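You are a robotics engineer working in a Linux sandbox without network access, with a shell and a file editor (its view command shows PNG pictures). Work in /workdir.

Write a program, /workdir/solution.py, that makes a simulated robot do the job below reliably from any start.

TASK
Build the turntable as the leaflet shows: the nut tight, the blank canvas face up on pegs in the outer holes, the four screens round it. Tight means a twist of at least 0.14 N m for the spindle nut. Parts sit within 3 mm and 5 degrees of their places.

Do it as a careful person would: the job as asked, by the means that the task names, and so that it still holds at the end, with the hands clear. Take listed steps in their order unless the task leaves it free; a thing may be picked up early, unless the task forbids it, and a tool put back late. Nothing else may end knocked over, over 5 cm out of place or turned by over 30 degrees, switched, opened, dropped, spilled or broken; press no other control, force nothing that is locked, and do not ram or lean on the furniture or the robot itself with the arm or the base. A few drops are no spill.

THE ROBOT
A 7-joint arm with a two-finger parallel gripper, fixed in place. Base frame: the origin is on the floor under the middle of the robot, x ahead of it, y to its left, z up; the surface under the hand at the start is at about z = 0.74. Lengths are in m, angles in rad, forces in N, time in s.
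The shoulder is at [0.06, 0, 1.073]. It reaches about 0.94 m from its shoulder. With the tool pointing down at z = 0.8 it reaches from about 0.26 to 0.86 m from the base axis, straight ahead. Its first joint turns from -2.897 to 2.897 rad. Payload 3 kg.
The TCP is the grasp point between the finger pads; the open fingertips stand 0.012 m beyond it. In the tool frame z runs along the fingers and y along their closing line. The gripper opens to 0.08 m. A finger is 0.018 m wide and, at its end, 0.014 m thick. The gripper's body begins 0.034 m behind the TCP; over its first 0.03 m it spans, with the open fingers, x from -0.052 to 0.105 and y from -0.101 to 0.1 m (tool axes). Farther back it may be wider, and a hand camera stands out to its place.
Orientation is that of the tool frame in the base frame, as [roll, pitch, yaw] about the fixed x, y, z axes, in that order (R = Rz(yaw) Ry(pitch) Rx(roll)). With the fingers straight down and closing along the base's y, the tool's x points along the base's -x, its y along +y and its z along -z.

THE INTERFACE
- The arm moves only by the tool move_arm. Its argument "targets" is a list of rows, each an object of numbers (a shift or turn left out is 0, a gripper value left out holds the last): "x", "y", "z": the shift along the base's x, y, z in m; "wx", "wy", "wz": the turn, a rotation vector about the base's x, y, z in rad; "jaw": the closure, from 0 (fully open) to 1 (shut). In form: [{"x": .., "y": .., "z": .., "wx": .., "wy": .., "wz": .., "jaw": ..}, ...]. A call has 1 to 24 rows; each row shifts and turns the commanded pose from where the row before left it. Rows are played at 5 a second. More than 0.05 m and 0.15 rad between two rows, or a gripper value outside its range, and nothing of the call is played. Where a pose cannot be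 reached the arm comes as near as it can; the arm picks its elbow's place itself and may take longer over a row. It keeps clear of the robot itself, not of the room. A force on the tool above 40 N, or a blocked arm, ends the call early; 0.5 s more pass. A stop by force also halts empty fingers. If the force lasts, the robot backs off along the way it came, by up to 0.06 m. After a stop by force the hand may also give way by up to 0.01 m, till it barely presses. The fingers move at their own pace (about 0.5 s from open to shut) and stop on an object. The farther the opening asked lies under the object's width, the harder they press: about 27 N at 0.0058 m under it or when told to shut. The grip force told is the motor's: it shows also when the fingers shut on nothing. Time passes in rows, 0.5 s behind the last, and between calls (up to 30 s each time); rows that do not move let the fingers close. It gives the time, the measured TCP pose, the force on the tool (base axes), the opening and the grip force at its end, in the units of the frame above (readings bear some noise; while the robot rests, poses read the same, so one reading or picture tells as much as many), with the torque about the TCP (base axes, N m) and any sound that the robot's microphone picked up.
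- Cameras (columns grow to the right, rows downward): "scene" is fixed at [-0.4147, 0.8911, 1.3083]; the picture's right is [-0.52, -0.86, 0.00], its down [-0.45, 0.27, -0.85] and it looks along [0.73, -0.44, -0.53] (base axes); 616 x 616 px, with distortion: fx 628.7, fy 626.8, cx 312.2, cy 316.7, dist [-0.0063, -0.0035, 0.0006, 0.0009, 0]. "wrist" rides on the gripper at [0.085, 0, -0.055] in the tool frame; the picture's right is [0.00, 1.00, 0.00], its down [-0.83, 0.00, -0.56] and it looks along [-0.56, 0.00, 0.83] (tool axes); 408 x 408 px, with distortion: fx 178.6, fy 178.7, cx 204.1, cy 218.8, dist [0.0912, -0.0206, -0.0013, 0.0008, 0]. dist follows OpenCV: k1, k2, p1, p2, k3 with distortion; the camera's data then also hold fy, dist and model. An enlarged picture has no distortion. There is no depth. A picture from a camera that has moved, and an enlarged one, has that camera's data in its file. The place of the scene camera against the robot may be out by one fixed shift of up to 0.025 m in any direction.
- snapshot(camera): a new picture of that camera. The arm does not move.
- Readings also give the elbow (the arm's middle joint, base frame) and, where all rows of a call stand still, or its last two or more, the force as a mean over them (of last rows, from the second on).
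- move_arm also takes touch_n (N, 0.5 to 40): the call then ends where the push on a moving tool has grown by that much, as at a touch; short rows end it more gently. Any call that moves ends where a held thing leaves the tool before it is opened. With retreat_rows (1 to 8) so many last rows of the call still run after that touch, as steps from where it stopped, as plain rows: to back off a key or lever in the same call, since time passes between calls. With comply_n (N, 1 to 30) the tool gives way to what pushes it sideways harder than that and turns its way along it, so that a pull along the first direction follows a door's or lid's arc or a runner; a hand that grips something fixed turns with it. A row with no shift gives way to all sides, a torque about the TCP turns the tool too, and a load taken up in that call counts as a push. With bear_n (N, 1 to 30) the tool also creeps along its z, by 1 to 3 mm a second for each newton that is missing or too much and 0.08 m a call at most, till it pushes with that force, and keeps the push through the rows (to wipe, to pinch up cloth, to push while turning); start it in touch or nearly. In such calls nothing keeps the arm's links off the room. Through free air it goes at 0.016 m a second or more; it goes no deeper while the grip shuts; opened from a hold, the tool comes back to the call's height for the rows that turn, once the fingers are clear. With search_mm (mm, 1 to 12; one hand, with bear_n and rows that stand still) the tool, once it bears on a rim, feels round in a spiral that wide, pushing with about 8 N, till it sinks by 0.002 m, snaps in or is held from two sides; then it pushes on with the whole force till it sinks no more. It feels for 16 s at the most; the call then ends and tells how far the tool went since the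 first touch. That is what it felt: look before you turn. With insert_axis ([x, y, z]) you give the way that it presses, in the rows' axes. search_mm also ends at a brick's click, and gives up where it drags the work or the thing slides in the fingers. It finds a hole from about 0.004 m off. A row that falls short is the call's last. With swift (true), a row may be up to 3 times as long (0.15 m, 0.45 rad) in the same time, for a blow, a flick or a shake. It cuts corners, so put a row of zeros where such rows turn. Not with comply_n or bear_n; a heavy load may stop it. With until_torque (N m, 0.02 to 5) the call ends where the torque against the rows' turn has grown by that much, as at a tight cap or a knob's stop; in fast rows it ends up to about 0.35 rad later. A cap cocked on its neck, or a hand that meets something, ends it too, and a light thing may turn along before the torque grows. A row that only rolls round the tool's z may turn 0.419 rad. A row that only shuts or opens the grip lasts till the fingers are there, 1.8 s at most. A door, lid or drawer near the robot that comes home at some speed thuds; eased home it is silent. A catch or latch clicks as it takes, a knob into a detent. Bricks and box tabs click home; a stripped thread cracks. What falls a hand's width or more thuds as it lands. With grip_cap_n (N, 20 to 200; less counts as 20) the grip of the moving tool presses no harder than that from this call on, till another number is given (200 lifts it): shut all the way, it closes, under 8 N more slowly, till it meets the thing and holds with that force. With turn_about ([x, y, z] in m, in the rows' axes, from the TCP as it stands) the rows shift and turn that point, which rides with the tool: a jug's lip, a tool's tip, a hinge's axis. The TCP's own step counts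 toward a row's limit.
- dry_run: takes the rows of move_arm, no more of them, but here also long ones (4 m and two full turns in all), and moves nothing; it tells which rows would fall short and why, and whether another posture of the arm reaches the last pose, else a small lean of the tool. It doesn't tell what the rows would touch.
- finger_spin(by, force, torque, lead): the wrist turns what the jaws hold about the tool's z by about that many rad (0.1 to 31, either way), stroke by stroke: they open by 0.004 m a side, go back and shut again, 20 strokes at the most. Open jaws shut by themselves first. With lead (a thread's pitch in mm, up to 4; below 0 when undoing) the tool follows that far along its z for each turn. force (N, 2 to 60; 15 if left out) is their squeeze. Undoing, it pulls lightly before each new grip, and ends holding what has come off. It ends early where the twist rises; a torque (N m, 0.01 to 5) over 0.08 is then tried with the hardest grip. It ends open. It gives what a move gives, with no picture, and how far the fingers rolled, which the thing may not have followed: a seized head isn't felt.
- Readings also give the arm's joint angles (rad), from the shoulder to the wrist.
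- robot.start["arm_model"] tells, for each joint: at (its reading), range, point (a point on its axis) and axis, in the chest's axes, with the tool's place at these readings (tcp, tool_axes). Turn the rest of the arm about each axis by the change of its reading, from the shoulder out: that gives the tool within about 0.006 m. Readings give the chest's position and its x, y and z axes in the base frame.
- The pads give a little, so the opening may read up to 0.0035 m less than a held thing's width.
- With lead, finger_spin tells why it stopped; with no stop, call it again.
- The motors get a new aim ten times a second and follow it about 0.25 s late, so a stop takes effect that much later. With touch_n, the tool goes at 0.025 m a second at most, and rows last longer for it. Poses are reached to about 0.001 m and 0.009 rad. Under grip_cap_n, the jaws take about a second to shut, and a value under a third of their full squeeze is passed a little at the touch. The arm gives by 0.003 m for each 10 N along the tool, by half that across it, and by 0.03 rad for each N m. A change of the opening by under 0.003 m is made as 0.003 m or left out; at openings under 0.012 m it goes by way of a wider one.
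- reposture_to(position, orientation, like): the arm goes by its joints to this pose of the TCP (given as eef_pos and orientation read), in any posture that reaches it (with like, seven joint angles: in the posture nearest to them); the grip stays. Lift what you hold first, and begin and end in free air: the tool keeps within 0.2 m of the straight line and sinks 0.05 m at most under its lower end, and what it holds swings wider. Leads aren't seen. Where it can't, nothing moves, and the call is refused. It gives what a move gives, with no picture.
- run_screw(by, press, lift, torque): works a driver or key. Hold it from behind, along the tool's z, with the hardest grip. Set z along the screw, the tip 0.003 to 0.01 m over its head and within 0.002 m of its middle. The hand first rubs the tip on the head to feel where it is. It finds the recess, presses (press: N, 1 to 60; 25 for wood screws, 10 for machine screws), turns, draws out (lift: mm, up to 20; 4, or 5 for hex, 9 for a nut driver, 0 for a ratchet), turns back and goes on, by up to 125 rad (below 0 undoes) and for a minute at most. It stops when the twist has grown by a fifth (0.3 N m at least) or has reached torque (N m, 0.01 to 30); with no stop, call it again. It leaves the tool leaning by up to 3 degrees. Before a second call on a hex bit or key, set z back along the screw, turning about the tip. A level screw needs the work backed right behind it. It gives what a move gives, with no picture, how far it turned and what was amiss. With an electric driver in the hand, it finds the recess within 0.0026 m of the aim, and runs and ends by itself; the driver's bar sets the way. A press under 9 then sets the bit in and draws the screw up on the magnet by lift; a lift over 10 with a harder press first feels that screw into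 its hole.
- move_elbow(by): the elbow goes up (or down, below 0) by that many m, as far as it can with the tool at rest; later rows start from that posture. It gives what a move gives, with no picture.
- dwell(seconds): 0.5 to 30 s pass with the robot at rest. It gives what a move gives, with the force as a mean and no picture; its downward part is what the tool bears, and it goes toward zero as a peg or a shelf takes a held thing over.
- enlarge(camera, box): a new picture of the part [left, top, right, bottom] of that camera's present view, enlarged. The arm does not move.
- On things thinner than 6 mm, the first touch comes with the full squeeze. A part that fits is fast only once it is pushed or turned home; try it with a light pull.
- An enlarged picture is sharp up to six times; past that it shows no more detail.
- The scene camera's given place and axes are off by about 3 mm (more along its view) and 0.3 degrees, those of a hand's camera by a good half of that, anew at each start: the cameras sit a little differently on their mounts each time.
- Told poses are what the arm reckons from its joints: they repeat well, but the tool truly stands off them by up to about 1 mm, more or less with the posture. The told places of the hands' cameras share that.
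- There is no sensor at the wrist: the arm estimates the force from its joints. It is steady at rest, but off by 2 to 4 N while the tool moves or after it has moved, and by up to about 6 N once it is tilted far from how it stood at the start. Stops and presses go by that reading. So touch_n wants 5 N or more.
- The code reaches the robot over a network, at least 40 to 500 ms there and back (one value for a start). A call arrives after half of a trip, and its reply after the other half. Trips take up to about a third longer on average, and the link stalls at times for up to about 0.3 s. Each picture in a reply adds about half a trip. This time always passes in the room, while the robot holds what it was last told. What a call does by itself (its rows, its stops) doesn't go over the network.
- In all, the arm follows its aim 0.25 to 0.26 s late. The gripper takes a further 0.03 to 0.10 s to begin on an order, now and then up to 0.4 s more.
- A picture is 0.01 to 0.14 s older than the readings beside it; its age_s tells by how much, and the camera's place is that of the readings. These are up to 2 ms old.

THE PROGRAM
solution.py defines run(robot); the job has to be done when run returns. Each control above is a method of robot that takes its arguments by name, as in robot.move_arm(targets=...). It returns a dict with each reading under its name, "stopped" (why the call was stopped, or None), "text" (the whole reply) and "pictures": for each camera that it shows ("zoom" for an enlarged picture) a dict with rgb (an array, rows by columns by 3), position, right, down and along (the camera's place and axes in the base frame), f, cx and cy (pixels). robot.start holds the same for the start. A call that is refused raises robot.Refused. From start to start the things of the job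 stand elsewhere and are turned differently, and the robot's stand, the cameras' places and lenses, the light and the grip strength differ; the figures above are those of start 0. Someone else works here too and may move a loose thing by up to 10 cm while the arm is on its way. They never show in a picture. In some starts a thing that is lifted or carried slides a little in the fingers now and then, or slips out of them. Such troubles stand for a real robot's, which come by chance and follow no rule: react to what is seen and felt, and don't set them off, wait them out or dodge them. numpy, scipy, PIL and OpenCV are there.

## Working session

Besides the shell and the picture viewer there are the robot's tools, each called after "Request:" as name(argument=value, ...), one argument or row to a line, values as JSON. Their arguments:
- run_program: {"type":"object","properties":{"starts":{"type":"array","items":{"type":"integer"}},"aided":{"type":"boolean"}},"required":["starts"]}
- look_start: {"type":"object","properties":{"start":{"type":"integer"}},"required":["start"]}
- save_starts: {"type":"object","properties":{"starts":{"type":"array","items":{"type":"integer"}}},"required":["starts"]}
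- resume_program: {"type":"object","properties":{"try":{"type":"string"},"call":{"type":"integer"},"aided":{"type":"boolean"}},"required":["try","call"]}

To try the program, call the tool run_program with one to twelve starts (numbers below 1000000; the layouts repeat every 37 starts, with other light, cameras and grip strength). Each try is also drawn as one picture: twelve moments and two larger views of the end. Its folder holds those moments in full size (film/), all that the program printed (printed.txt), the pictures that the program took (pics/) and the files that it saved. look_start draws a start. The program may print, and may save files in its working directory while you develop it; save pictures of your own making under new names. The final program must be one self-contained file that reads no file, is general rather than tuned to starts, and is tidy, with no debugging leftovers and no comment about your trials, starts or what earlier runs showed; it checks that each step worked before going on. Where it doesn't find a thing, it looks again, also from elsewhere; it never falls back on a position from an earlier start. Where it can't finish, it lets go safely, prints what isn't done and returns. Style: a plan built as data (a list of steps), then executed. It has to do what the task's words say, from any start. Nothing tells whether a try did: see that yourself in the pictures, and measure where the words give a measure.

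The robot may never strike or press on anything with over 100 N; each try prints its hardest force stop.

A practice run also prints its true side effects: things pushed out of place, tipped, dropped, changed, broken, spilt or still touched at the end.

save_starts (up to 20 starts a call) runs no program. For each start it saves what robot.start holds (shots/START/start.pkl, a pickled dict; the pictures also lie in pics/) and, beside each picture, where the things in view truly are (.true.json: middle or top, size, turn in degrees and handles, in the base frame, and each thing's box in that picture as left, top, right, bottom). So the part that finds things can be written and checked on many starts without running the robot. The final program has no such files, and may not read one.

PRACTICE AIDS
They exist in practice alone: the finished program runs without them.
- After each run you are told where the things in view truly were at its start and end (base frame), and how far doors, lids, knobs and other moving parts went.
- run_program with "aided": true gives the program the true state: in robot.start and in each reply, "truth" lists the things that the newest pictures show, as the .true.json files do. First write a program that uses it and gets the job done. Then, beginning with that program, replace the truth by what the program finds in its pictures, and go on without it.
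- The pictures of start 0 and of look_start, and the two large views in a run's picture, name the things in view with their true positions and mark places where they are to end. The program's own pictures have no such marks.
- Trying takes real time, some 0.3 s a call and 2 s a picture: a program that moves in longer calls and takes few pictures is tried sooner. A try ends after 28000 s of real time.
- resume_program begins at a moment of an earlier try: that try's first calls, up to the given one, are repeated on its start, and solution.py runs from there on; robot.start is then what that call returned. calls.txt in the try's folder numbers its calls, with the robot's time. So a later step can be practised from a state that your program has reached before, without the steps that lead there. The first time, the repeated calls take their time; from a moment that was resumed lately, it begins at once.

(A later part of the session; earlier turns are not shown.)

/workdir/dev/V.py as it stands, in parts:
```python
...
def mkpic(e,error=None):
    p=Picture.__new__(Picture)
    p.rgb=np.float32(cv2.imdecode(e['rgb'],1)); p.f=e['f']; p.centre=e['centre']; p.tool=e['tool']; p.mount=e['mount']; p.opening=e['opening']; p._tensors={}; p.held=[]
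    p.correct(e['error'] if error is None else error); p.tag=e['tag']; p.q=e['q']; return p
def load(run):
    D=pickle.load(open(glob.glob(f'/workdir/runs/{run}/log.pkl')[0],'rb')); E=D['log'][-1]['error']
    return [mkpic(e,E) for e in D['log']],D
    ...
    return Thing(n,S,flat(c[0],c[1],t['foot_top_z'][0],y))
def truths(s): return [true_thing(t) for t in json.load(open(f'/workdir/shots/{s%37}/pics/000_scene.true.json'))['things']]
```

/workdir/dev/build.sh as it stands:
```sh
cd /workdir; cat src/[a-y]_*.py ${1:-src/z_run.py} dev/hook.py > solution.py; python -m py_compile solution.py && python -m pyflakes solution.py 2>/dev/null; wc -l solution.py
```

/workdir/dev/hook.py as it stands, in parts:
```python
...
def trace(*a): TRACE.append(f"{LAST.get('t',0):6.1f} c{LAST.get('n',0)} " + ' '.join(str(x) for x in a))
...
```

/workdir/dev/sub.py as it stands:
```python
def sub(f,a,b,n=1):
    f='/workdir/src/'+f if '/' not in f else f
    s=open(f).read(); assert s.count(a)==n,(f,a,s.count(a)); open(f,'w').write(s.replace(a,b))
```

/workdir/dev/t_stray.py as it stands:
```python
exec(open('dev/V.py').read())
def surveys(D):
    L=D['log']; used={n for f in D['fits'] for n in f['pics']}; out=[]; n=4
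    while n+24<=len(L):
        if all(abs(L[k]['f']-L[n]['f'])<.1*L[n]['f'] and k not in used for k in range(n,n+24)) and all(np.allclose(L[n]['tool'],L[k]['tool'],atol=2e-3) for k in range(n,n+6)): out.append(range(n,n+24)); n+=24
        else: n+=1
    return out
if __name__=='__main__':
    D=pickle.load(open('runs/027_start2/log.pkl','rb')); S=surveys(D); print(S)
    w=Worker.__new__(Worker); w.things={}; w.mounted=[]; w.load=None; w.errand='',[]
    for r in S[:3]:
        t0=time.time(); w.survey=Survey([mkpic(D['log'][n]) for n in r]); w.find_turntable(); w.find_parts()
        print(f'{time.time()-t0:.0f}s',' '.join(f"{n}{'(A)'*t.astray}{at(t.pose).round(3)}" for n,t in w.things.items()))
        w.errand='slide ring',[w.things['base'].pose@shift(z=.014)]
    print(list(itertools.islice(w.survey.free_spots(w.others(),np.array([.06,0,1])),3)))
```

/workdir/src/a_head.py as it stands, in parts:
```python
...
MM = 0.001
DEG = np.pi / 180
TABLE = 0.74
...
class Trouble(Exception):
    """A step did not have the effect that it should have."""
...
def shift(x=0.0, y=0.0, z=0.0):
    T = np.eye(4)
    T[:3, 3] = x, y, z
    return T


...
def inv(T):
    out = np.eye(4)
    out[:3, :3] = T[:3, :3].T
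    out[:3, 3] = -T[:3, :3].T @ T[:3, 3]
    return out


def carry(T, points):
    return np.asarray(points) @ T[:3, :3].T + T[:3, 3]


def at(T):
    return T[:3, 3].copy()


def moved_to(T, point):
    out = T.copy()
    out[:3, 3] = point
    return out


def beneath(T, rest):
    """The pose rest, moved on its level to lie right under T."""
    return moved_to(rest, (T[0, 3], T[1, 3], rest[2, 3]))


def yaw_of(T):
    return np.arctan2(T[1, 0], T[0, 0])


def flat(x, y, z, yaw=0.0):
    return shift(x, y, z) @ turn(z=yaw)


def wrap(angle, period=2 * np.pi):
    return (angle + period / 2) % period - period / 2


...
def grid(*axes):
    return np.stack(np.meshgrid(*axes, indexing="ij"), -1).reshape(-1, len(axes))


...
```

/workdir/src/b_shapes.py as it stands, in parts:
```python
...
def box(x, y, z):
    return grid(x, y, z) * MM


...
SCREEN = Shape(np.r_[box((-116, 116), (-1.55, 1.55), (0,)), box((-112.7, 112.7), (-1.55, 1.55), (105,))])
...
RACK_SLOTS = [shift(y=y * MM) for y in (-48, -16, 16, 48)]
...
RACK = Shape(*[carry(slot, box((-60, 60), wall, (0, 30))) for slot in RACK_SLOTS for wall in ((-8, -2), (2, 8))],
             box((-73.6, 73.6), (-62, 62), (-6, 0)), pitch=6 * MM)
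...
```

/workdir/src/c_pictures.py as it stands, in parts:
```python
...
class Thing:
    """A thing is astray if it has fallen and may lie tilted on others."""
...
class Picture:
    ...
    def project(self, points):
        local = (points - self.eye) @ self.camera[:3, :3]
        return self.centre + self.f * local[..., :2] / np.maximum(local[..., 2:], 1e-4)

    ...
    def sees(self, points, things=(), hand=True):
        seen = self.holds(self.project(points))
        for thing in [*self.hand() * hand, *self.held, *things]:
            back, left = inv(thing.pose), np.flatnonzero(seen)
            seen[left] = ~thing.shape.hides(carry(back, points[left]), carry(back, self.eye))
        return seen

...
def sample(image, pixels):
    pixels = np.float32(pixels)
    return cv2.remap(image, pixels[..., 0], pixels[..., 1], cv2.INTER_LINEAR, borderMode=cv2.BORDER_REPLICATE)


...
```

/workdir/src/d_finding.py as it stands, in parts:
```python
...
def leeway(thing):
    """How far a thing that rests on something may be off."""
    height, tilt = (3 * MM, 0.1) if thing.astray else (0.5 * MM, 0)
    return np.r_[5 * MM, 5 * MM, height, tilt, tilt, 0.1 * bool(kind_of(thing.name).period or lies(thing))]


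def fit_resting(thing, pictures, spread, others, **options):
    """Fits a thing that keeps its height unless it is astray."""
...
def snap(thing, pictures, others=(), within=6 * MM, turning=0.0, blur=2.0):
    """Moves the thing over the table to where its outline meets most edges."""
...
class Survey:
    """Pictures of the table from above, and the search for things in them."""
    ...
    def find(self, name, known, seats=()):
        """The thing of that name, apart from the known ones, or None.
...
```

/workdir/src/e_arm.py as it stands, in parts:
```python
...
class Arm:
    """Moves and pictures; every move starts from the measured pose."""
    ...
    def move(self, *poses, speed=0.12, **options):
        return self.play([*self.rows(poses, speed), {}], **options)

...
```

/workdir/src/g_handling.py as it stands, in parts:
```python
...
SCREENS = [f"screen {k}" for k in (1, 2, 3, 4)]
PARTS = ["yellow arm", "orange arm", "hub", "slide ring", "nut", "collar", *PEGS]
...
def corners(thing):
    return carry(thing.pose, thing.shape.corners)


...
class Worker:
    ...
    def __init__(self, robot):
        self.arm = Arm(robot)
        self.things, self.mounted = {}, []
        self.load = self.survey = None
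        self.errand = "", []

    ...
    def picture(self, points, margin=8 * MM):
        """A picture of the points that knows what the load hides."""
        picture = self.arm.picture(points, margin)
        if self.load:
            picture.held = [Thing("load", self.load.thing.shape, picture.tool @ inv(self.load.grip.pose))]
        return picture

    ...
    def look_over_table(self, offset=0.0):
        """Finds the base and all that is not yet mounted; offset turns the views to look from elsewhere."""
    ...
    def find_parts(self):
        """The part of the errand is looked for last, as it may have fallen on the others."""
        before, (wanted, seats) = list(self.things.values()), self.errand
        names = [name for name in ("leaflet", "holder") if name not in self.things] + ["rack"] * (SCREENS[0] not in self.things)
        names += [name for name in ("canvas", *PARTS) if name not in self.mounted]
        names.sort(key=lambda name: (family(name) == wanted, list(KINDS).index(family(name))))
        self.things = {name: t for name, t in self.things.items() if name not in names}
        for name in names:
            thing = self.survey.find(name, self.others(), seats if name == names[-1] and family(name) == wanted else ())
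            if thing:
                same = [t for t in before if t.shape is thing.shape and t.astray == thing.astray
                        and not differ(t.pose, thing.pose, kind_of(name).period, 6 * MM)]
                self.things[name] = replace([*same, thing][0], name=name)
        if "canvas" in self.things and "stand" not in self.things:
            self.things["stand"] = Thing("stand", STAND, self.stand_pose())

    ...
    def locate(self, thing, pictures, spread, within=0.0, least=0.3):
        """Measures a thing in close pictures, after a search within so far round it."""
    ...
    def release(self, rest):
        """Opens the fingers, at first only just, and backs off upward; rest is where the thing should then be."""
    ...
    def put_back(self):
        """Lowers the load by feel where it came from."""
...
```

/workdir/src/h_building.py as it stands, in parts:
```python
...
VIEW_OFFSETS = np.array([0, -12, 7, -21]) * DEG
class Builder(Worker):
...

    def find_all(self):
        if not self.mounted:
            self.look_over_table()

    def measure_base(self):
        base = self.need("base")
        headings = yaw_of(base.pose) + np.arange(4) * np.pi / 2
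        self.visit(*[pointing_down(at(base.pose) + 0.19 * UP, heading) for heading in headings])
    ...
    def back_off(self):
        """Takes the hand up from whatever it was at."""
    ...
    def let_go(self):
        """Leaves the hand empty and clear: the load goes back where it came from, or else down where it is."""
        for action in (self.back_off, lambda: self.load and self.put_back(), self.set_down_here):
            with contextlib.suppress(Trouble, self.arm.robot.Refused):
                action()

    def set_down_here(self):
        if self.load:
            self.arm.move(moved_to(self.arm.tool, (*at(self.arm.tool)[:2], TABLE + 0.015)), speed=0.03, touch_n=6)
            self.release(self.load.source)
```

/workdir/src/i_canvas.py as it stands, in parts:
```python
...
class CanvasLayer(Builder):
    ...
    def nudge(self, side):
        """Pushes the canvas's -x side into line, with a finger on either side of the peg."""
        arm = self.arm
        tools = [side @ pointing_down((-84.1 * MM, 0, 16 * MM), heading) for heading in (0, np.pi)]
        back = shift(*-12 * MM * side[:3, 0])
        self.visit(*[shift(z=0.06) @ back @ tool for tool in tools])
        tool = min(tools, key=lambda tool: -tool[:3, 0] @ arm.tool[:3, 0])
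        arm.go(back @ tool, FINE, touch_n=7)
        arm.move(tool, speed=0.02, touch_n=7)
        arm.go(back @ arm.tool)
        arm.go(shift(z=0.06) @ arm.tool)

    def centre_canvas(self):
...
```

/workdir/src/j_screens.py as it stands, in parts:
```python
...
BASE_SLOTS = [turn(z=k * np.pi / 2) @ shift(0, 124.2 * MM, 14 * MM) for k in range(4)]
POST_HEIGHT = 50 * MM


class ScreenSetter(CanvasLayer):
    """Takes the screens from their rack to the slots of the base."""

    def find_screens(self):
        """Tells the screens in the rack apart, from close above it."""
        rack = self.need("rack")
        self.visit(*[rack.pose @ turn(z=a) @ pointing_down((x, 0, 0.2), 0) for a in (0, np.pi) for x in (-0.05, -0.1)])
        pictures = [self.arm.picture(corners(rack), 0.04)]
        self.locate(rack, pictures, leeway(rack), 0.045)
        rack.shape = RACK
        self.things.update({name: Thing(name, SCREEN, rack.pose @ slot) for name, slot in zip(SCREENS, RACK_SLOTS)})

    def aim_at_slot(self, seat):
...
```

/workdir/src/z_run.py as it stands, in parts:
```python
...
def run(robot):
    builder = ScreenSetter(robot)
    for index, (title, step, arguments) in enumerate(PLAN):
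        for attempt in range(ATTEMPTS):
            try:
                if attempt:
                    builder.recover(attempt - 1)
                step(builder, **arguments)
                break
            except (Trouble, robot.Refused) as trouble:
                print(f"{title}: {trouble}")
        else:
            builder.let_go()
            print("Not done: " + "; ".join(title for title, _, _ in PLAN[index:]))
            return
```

```bash
cd /workdir && free -g | head -2 && cat > dev/t_rack.py <<'E'
exec(open('dev/t_stray.py').read().split("if __name__")[0])
def rack_truth(s):
    T=[t for t in json.load(open(f'/workdir/shots/{s%37}/pics/000_scene.true.json'))['things'] if 'screen' in t['name']]
    return flat(*np.mean([t['centre'] for t in T],0)[:2],TABLE+.006,T[0]['yaw']*DEG)
def cases(pat=('runs/016_*','runs/02[6-8]_*')):
  for d in sorted(sum(map(glob.glob,pat),[])):
    try: D=pickle.load(open(d+'/log.pkl','rb'))
    except Exception as e: continue
    if not isinstance(D,dict): continue
    D.setdefault('fits',[])
    for r in surveys(D): yield d[5:],r.start,[mkpic(D['log'][n],D['log'][-1]['error']) for n in r],rack_truth(int(d.split('start')[1]))
if __name__=='__main__':
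  for k,(d,n,P,good) in enumerate(cases()):
    if k%2!=int(sys.argv[1]): continue
    try: S=Survey(P)
    except Trouble: continue
    known=[]
    for name in ('base','canvas','leaflet','holder'):
        t=S.find(name,known); known+=[t]*(t is not None)
    t=S.find('rack',known)
    sh=np.concatenate([sample(S.shades[p],p.project(pts)[None])[0][p.sees(pts)] for p in S.shades for pts in [carry(good,grid(np.arange(-60,61,6),np.arange(-55,56,6),(10,))*MM)]])
    print(d,n,t and ((carry(inv(good),at(t.pose))[:2]*1e3).round(0),round(wrap(yaw_of(t.pose)-yaw_of(good),np.pi)/DEG)),'board',*np.percentile(sh,(15,50,85),axis=0).T.round(2) if len(sh) else [],flush=True)
E
export OMP_NUM_THREADS=1; (python dev/t_rack.py 0 > /tmp/r0.txt 2>&1 &  python dev/t_rack.py 1 > /tmp/r1.txt 2>&1; wait); sort /tmp/r0.txt /tmp/r1.txt | sed 's/array//; s/  */ /g'
```

```text
               total        used        free      shared  buff/cache   available
Mem:               3           0           3           0           0           3
026_start16 178 None board [0. 0.09 0.16] [0.52 0.71 0.96] [-1.73 -1.06 -0.39]
026_start16 207 None board [-0. 0.09 0.17] [0.52 0.68 0.98] [-1.72 -1.07 -0.44]
026_start16 236 None board [0. 0.09 0.17] [0.51 0.69 0.98] [-1.69 -1.07 -0.4 ]
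026_start16 4 (([-0., 3.]), 0) board [0.06 0.11 0.16] [-0.14 -0.04 0.17] [-0.71 -0.49 -0.34]
026_start17 116 (([0., 2.]), 0) board [0.07 0.12 0.17] [-0.13 -0.03 0.21] [-0.66 -0.47 -0.32]
026_start17 4 (([1., 2.]), 0) board [0.08 0.11 0.15] [-0.14 -0.07 0.09] [-0.67 -0.43 -0.23]
026_start17 56 (([1., 2.]), 0) board [0.08 0.11 0.15] [-0.14 -0.07 0.07] [-0.67 -0.43 -0.23]
026_start17 86 (([0., 2.]), 0) board [0.07 0.12 0.16] [-0.14 -0.05 0.15] [-0.71 -0.5 -0.32]
026_start36 179 None board [-0.01 0.06 0.12] [0.53 0.76 1.02] [-1.79 -1.12 -0.41]
026_start36 208 None board [-0.02 0.07 0.14] [0.54 0.73 1.02] [-1.77 -1.17 -0.45]
026_start36 237 None board [-0.03 0.08 0.15] [0.52 0.74 1.05] [-1.73 -1.1 -0.41]
026_start36 4 (([1., 2.]), 0) board [0.07 0.12 0.16] [-0.15 -0.07 0.13] [-0.9 -0.68 -0.5 ]
026_start8 113 (([-2., -0.]), 0) board [0.08 0.12 0.16] [-0.11 -0. 0.42] [-0.8 -0.61 -0.38]
026_start8 4 (([-2., -0.]), 0) board [0.08 0.12 0.15] [-0.12 -0.05 0.06] [-0.79 -0.59 -0.39]
026_start8 56 (([-2., -0.]), 0) board [0.07 0.12 0.15] [-0.12 -0.05 0.05] [-0.79 -0.58 -0.39]
026_start8 86 (([-2., -1.]), 0) board [0.07 0.12 0.16] [-0.11 -0.01 0.2 ] [-0.82 -0.66 -0.47]
027_start0 4 (([ 0., -0.]), 0) board [0.07 0.1 0.15] [-0.16 -0.07 0.15] [-0.82 -0.58 -0.48]
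027_start1 4 (([2., 3.]), 0) board [0.08 0.11 0.17] [-0.13 -0.07 0.01] [-0.54 -0.44 -0.27]
027_start1 44 (([2., 3.]), 0) board [0.08 0.11 0.17] [-0.13 -0.07 0.01] [-0.54 -0.44 -0.27]
027_start10 4 (([0., 3.]), 0) board [0.08 0.1 0.15] [-0.17 -0.12 -0.02] [-0.6 -0.48 -0.31]
027_start11 114 (([2., 3.]), 0) board [0.06 0.11 0.15] [-0.12 -0.06 0.35] [-0.75 -0.62 -0.5 ]
027_start11 4 (([2., 2.]), 0) board [0.08 0.1 0.16] [-0.12 -0.07 0.15] [-0.67 -0.6 -0.42]
027_start11 66 (([2., 2.]), 0) board [0.08 0.11 0.17] [-0.12 -0.08 0.12] [-0.68 -0.61 -0.42]
027_start11 90 (([1., 3.]), 0) board [0.07 0.11 0.15] [-0.13 -0.07 0.18] [-0.79 -0.65 -0.46]
027_start12 103 (([-1., -1.]), 0) board [0.08 0.1 0.18] [-0.17 -0.11 0.06] [-0.66 -0.57 -0.37]
027_start12 4 (([-1., -0.]), 0) board [0.08 0.1 0.17] [-0.17 -0.11 0.06] [-0.65 -0.57 -0.36]
027_start12 53 (([-1., -1.]), 0) board [0.08 0.1 0.17] [-0.17 -0.12 0.07] [-0.66 -0.57 -0.36]
027_start2 35 (([2., 4.]), 0) board [0.07 0.13 0.16] [-0.09 -0.01 0.39] [-0.83 -0.61 -0.42]
027_start2 4 (([2., 4.]), 0) board [0.07 0.12 0.16] [-0.09 -0.01 0.39] [-0.83 -0.61 -0.42]
027_start2 63 (([2., 4.]), 0) board [0.08 0.13 0.17] [-0.09 0.03 0.54] [-0.9 -0.59 -0.49]
027_start2 92 None board [0.08 0.14 0.18] [-0.07 0.1 0.58] [-1.12 -0.62 -0.51]
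027_start5 114 (([-0., -0.]), 0) board [0.07 0.12 0.17] [-0.13 -0.02 0.39] [-0.73 -0.53 -0.43]
027_start5 4 (([-1., 0.]), 0) board [0.08 0.11 0.15] [-0.13 -0.06 0.04] [-0.71 -0.53 -0.33]
027_start5 61 (([-0., 0.]), 0) board [0.08 0.12 0.15] [-0.14 -0.06 0.03] [-0.71 -0.53 -0.33]
027_start5 87 (([-0., 0.]), 0) board [0.07 0.12 0.16] [-0.13 -0.04 0.16] [-0.74 -0.55 -0.41]
027_start9 147 (([ 1., 31.]), 0) board [0.05 0.11 0.14] [-0.07 0.11 0.76] [-1.12 -0.6 -0.41]
027_start9 174 (([ 1., 33.]), 0) board [0.05 0.11 0.13] [-0.12 0.03 0.76] [-1.13 -0.54 -0.41]
027_start9 4 (([1., 1.]), 0) board [0.07 0.11 0.15] [-0.1 -0.03 0.16] [-0.7 -0.49 -0.33]
028_start11 4 (([2., 2.]), 0) board [0.08 0.1 0.16] [-0.12 -0.08 0.06] [-0.67 -0.61 -0.41]
028_start15 4 (([0., 3.]), 0) board [0.08 0.12 0.15] [-0.09 -0.03 0.09] [-0.75 -0.62 -0.43]
028_start15 44 (([0., 3.]), 0) board [0.08 0.11 0.15] [-0.09 -0.03 0.08] [-0.65 -0.43 -0.32]
028_start15 71 (([-0., 35.]), 0) board [0.07 0.12 0.16] [-0.08 -0. 0.13] [-0.71 -0.61 -0.43]
028_start17 4 (([1., 2.]), 0) board [0.08 0.11 0.15] [-0.14 -0.07 0.08] [-0.67 -0.44 -0.23]
028_start18 4 (([2., 4.]), 0) board [0.08 0.11 0.16] [-0.14 -0.08 0.05] [-0.7 -0.63 -0.42]
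028_start18 88 (([2., 3.]), 0) board [0.08 0.11 0.16] [-0.14 -0.08 0.05] [-0.69 -0.62 -0.42]
028_start2 4 (([1., 4.]), 0) board [0.08 0.13 0.16] [-0.1 -0.01 0.37] [-0.84 -0.62 -0.43]
028_start2 40 (([2., 4.]), 0) board [0.07 0.12 0.16] [-0.1 -0.01 0.39] [-0.84 -0.61 -0.42]
028_start3 4 (([1., 1.]), 0) board [0.09 0.12 0.15] [-0.17 -0.12 -0.02] [-0.88 -0.71 -0.5 ]
028_start30 4 (([-0., 1.]), 0) board [0.07 0.11 0.14] [-0.11 -0.06 0.06] [-0.67 -0.51 -0.33]
028_start31 4 (([1., 1.]), 0) board [0.08 0.11 0.14] [-0.04 0.11 0.5 ] [-0.62 -0.39 -0.27]
028_start32 4 (([-0., 2.]), 0) board [0.06 0.13 0.17] [-0.1 -0.01 0.19] [-0.79 -0.58 -0.42]
028_start32 71 (([-1., 2.]), 0) board [0.06 0.13 0.17] [-0.1 -0.01 0.19] [-0.8 -0.57 -0.46]
028_start5 127 (([-14., 9.]), 38) board [0.08 0.13 0.17] [-0.1 -0.01 0.47] [-0.78 -0.57 -0.34]
028_start5 244 (([-0., 0.]), 0) board [0.07 0.11 0.14] [-0.15 -0.07 0.43] [-0.74 -0.53 -0.42]
028_start5 4 (([-0., 0.]), 0) board [0.08 0.12 0.15] [-0.13 -0.06 0.04] [-0.71 -0.54 -0.33]
028_start5 44 (([-0., 1.]), 0) board [0.08 0.12 0.15] [-0.13 -0.06 0.04] [-0.7 -0.52 -0.33]
028_start5 71 (([-1., 0.]), 0) board [0.08 0.12 0.16] [-0.12 -0.04 0.17] [-0.77 -0.56 -0.41]
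028_start5 99 (([-0., 0.]), 0) board [0.08 0.12 0.17] [-0.12 -0.02 0.27] [-0.72 -0.53 -0.43]
028_start7 4 (([1., 3.]), 0) board [0.07 0.12 0.14] [-0.12 -0.07 0.01] [-0.75 -0.53 -0.34]
028_start8 182 (([-2., -0.]), 0) board [0.08 0.12 0.15] [-0.13 -0.06 0.05] [-0.79 -0.59 -0.39]
028_start8 212 (([-2., -1.]), 0) board [0.07 0.12 0.16] [-0.12 -0.03 0.19] [-0.81 -0.63 -0.48]
028_start8 242 (([-2., -1.]), 0) board [0.08 0.12 0.16] [-0.12 -0.03 0.38] [-0.78 -0.61 -0.45]
028_start8 4 (([-2., -0.]), 0) board [0.08 0.12 0.15] [-0.12 -0.05 0.06] [-0.79 -0.59 -0.39]
028_start8 45 (([-2., 0.]), 0) board [0.08 0.11 0.15] [-0.12 -0.05 0.06] [-0.79 -0.58 -0.39]
028_start8 72 (([-2., -0.]), 0) board [0.07 0.12 0.16] [-0.11 -0.02 0.2 ] [-0.82 -0.65 -0.47]
```

```bash
cd /workdir && cat > /tmp/ed.py <<'E'
from sub import sub
sub('g_handling.py','''        names = [name for name in ("leaflet", "holder") if name not in self.things] + ["rack"] * (SCREENS[0] not in self.things)
''','''        names = [name for name in ("leaflet", "holder", "rack") if name not in self.things]
''')
sub('j_screens.py','''        pictures = [self.arm.picture(corners(rack), 0.04)]
        self.locate(rack, pictures, leeway(rack), 0.045)
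        rack.shape = RACK
        self.things.update({name: Thing(name, SCREEN, rack.pose @ slot) for name, slot in zip(SCREENS, RACK_SLOTS)})
''','''        picture = self.arm.picture(corners(self.things.pop("rack")), 0.04)
        rack.pose = max((rack.pose @ shift(y=y * MM) for y in (-32, 0, 32)), key=lambda pose: board_warmth(pose, picture))
        snap(rack, [picture], (), 12 * MM, 3 * DEG, blur=3.5)
        if fit_resting(rack, [picture], leeway(rack), ()) < 0.3:
            raise Trouble("the rack is not where it was")
        self.things["rack"] = replace(rack, shape=RACK)
        self.things.update({name: Thing(name, SCREEN, rack.pose @ slot) for name, slot in zip(SCREENS, RACK_SLOTS)})
''')
sub('j_screens.py','''POST_HEIGHT = 50 * MM

''','''POST_HEIGHT = 50 * MM


def board_warmth(pose, picture):
    """The screens look alike from slot to slot; the wood under them tells where the rack ends."""
    board = carry(pose, box(np.arange(-70, 71, 5), np.arange(-60, 61, 5), (0,)))
    red, _, blue = sample(picture.rgb, picture.project(board)[None])[0].T
    return np.log((red + 3) / (blue + 3)).mean()

''')
E
PYTHONPATH=dev python /tmp/ed.py; cat > /tmp/t_rack.py <<'E'
exec(open('dev/V.py').read())
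for d in sorted(glob.glob('runs/02[6-8]_*')):
    D=pickle.load(open(d+'/log.pkl','rb')); F=[f for f in D['fits'] if f['who']=='find_screens']
    for f in F:
        p=mkpic(D['log'][f['pics'][-1]]); good=F[-1]['pose']
        print(d[5:],np.array([board_warmth(good@shift(y=y*MM),p) for y in (-64,-36,-28,-4,4,28,36,64)]).round(2))
E
OMP_NUM_THREADS=1 python /tmp/t_rack.py
```

```text
026_start16 [0.27 0.35 0.35 0.46 0.46 0.35 0.34 0.21]
026_start36 [0.41 0.46 0.46 0.53 0.51 0.4  0.39 0.28]
027_start0 [0.3  0.36 0.36 0.42 0.41 0.32 0.3  0.2 ]
027_start1 [0.37 0.43 0.45 0.51 0.51 0.4  0.37 0.26]
027_start10 [0.36 0.4  0.43 0.5  0.47 0.37 0.36 0.25]
027_start12 [0.31 0.36 0.38 0.46 0.44 0.34 0.33 0.21]
027_start9 [0.4  0.46 0.46 0.53 0.51 0.42 0.41 0.29]
028_start11 [0.43 0.48 0.49 0.59 0.57 0.46 0.46 0.33]
028_start15 [0.16 0.2  0.23 0.31 0.28 0.24 0.24 0.11]
028_start17 [0.27 0.32 0.33 0.41 0.39 0.3  0.29 0.18]
028_start2 [0.36 0.4  0.42 0.5  0.5  0.4  0.37 0.25]
028_start3 [0.37 0.41 0.43 0.51 0.49 0.41 0.4  0.3 ]
028_start30 [0.42 0.48 0.5  0.58 0.56 0.45 0.44 0.32]
028_start31 [0.41 0.47 0.48 0.56 0.54 0.44 0.42 0.29]
028_start32 [0.39 0.44 0.46 0.53 0.51 0.41 0.4  0.27]
028_start5 [0.24 0.23 0.23 0.21 0.18 0.09 0.08 0.04]
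028_start5 [0.41 0.48 0.49 0.57 0.55 0.44 0.43 0.3 ]
028_start7 [0.47 0.51 0.51 0.6  0.61 0.53 0.48 0.37]
```

```bash
cd /workdir && cat > /tmp/ed.py <<'E'
from sub import sub
sub('h_building.py','''    def find_all(self):
        if not self.mounted:
            self.look_over_table()
''','''    def find_all(self):
        """Looks over the table, and again from elsewhere while something is missing."""
        for offset in VIEW_OFFSETS[:3]:
            self.look_over_table(offset)
            if self.things.keys() >= {"leaflet", "rack", "canvas", *PARTS}:
                return
''')
sub('h_building.py','''        for action in (self.back_off, lambda: self.load and self.put_back(), self.set_down_here):
            with contextlib.suppress(Trouble, self.arm.robot.Refused):
                action()

    def set_down_here(self):
        if self.load:
            self.arm.move(moved_to(self.arm.tool, (*at(self.arm.tool)[:2], TABLE + 0.015)), speed=0.03, touch_n=6)
            self.release(self.load.source)
''','''        arm = self.arm
        with contextlib.suppress(*self.failures):
            self.back_off()
            if self.load:
                self.put_back()
        if self.load:
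            with contextlib.suppress(*self.failures):
                arm.move(beneath(arm.tool, shift(z=TABLE + 0.015)), speed=0.03, touch_n=6)
                self.release(self.load.source)
''')
sub('g_handling.py','''        self.arm = Arm(robot)
''','''        self.arm, self.failures = Arm(robot), (Trouble, ValueError, robot.Refused)
''')
sub('z_run.py',"except (Trouble, robot.Refused) as trouble:","except builder.failures as trouble:")
E
PYTHONPATH=dev python /tmp/ed.py; cat >> dev/hook.py <<'E'
_print = print
def print(*a):
    if sys.exc_info()[0] is ValueError: trace('ValueError', traceback.format_exc())
    _print(*a)
E
sh dev/build.sh && python -c "import solution"
```

```text
1990 solution.py
```

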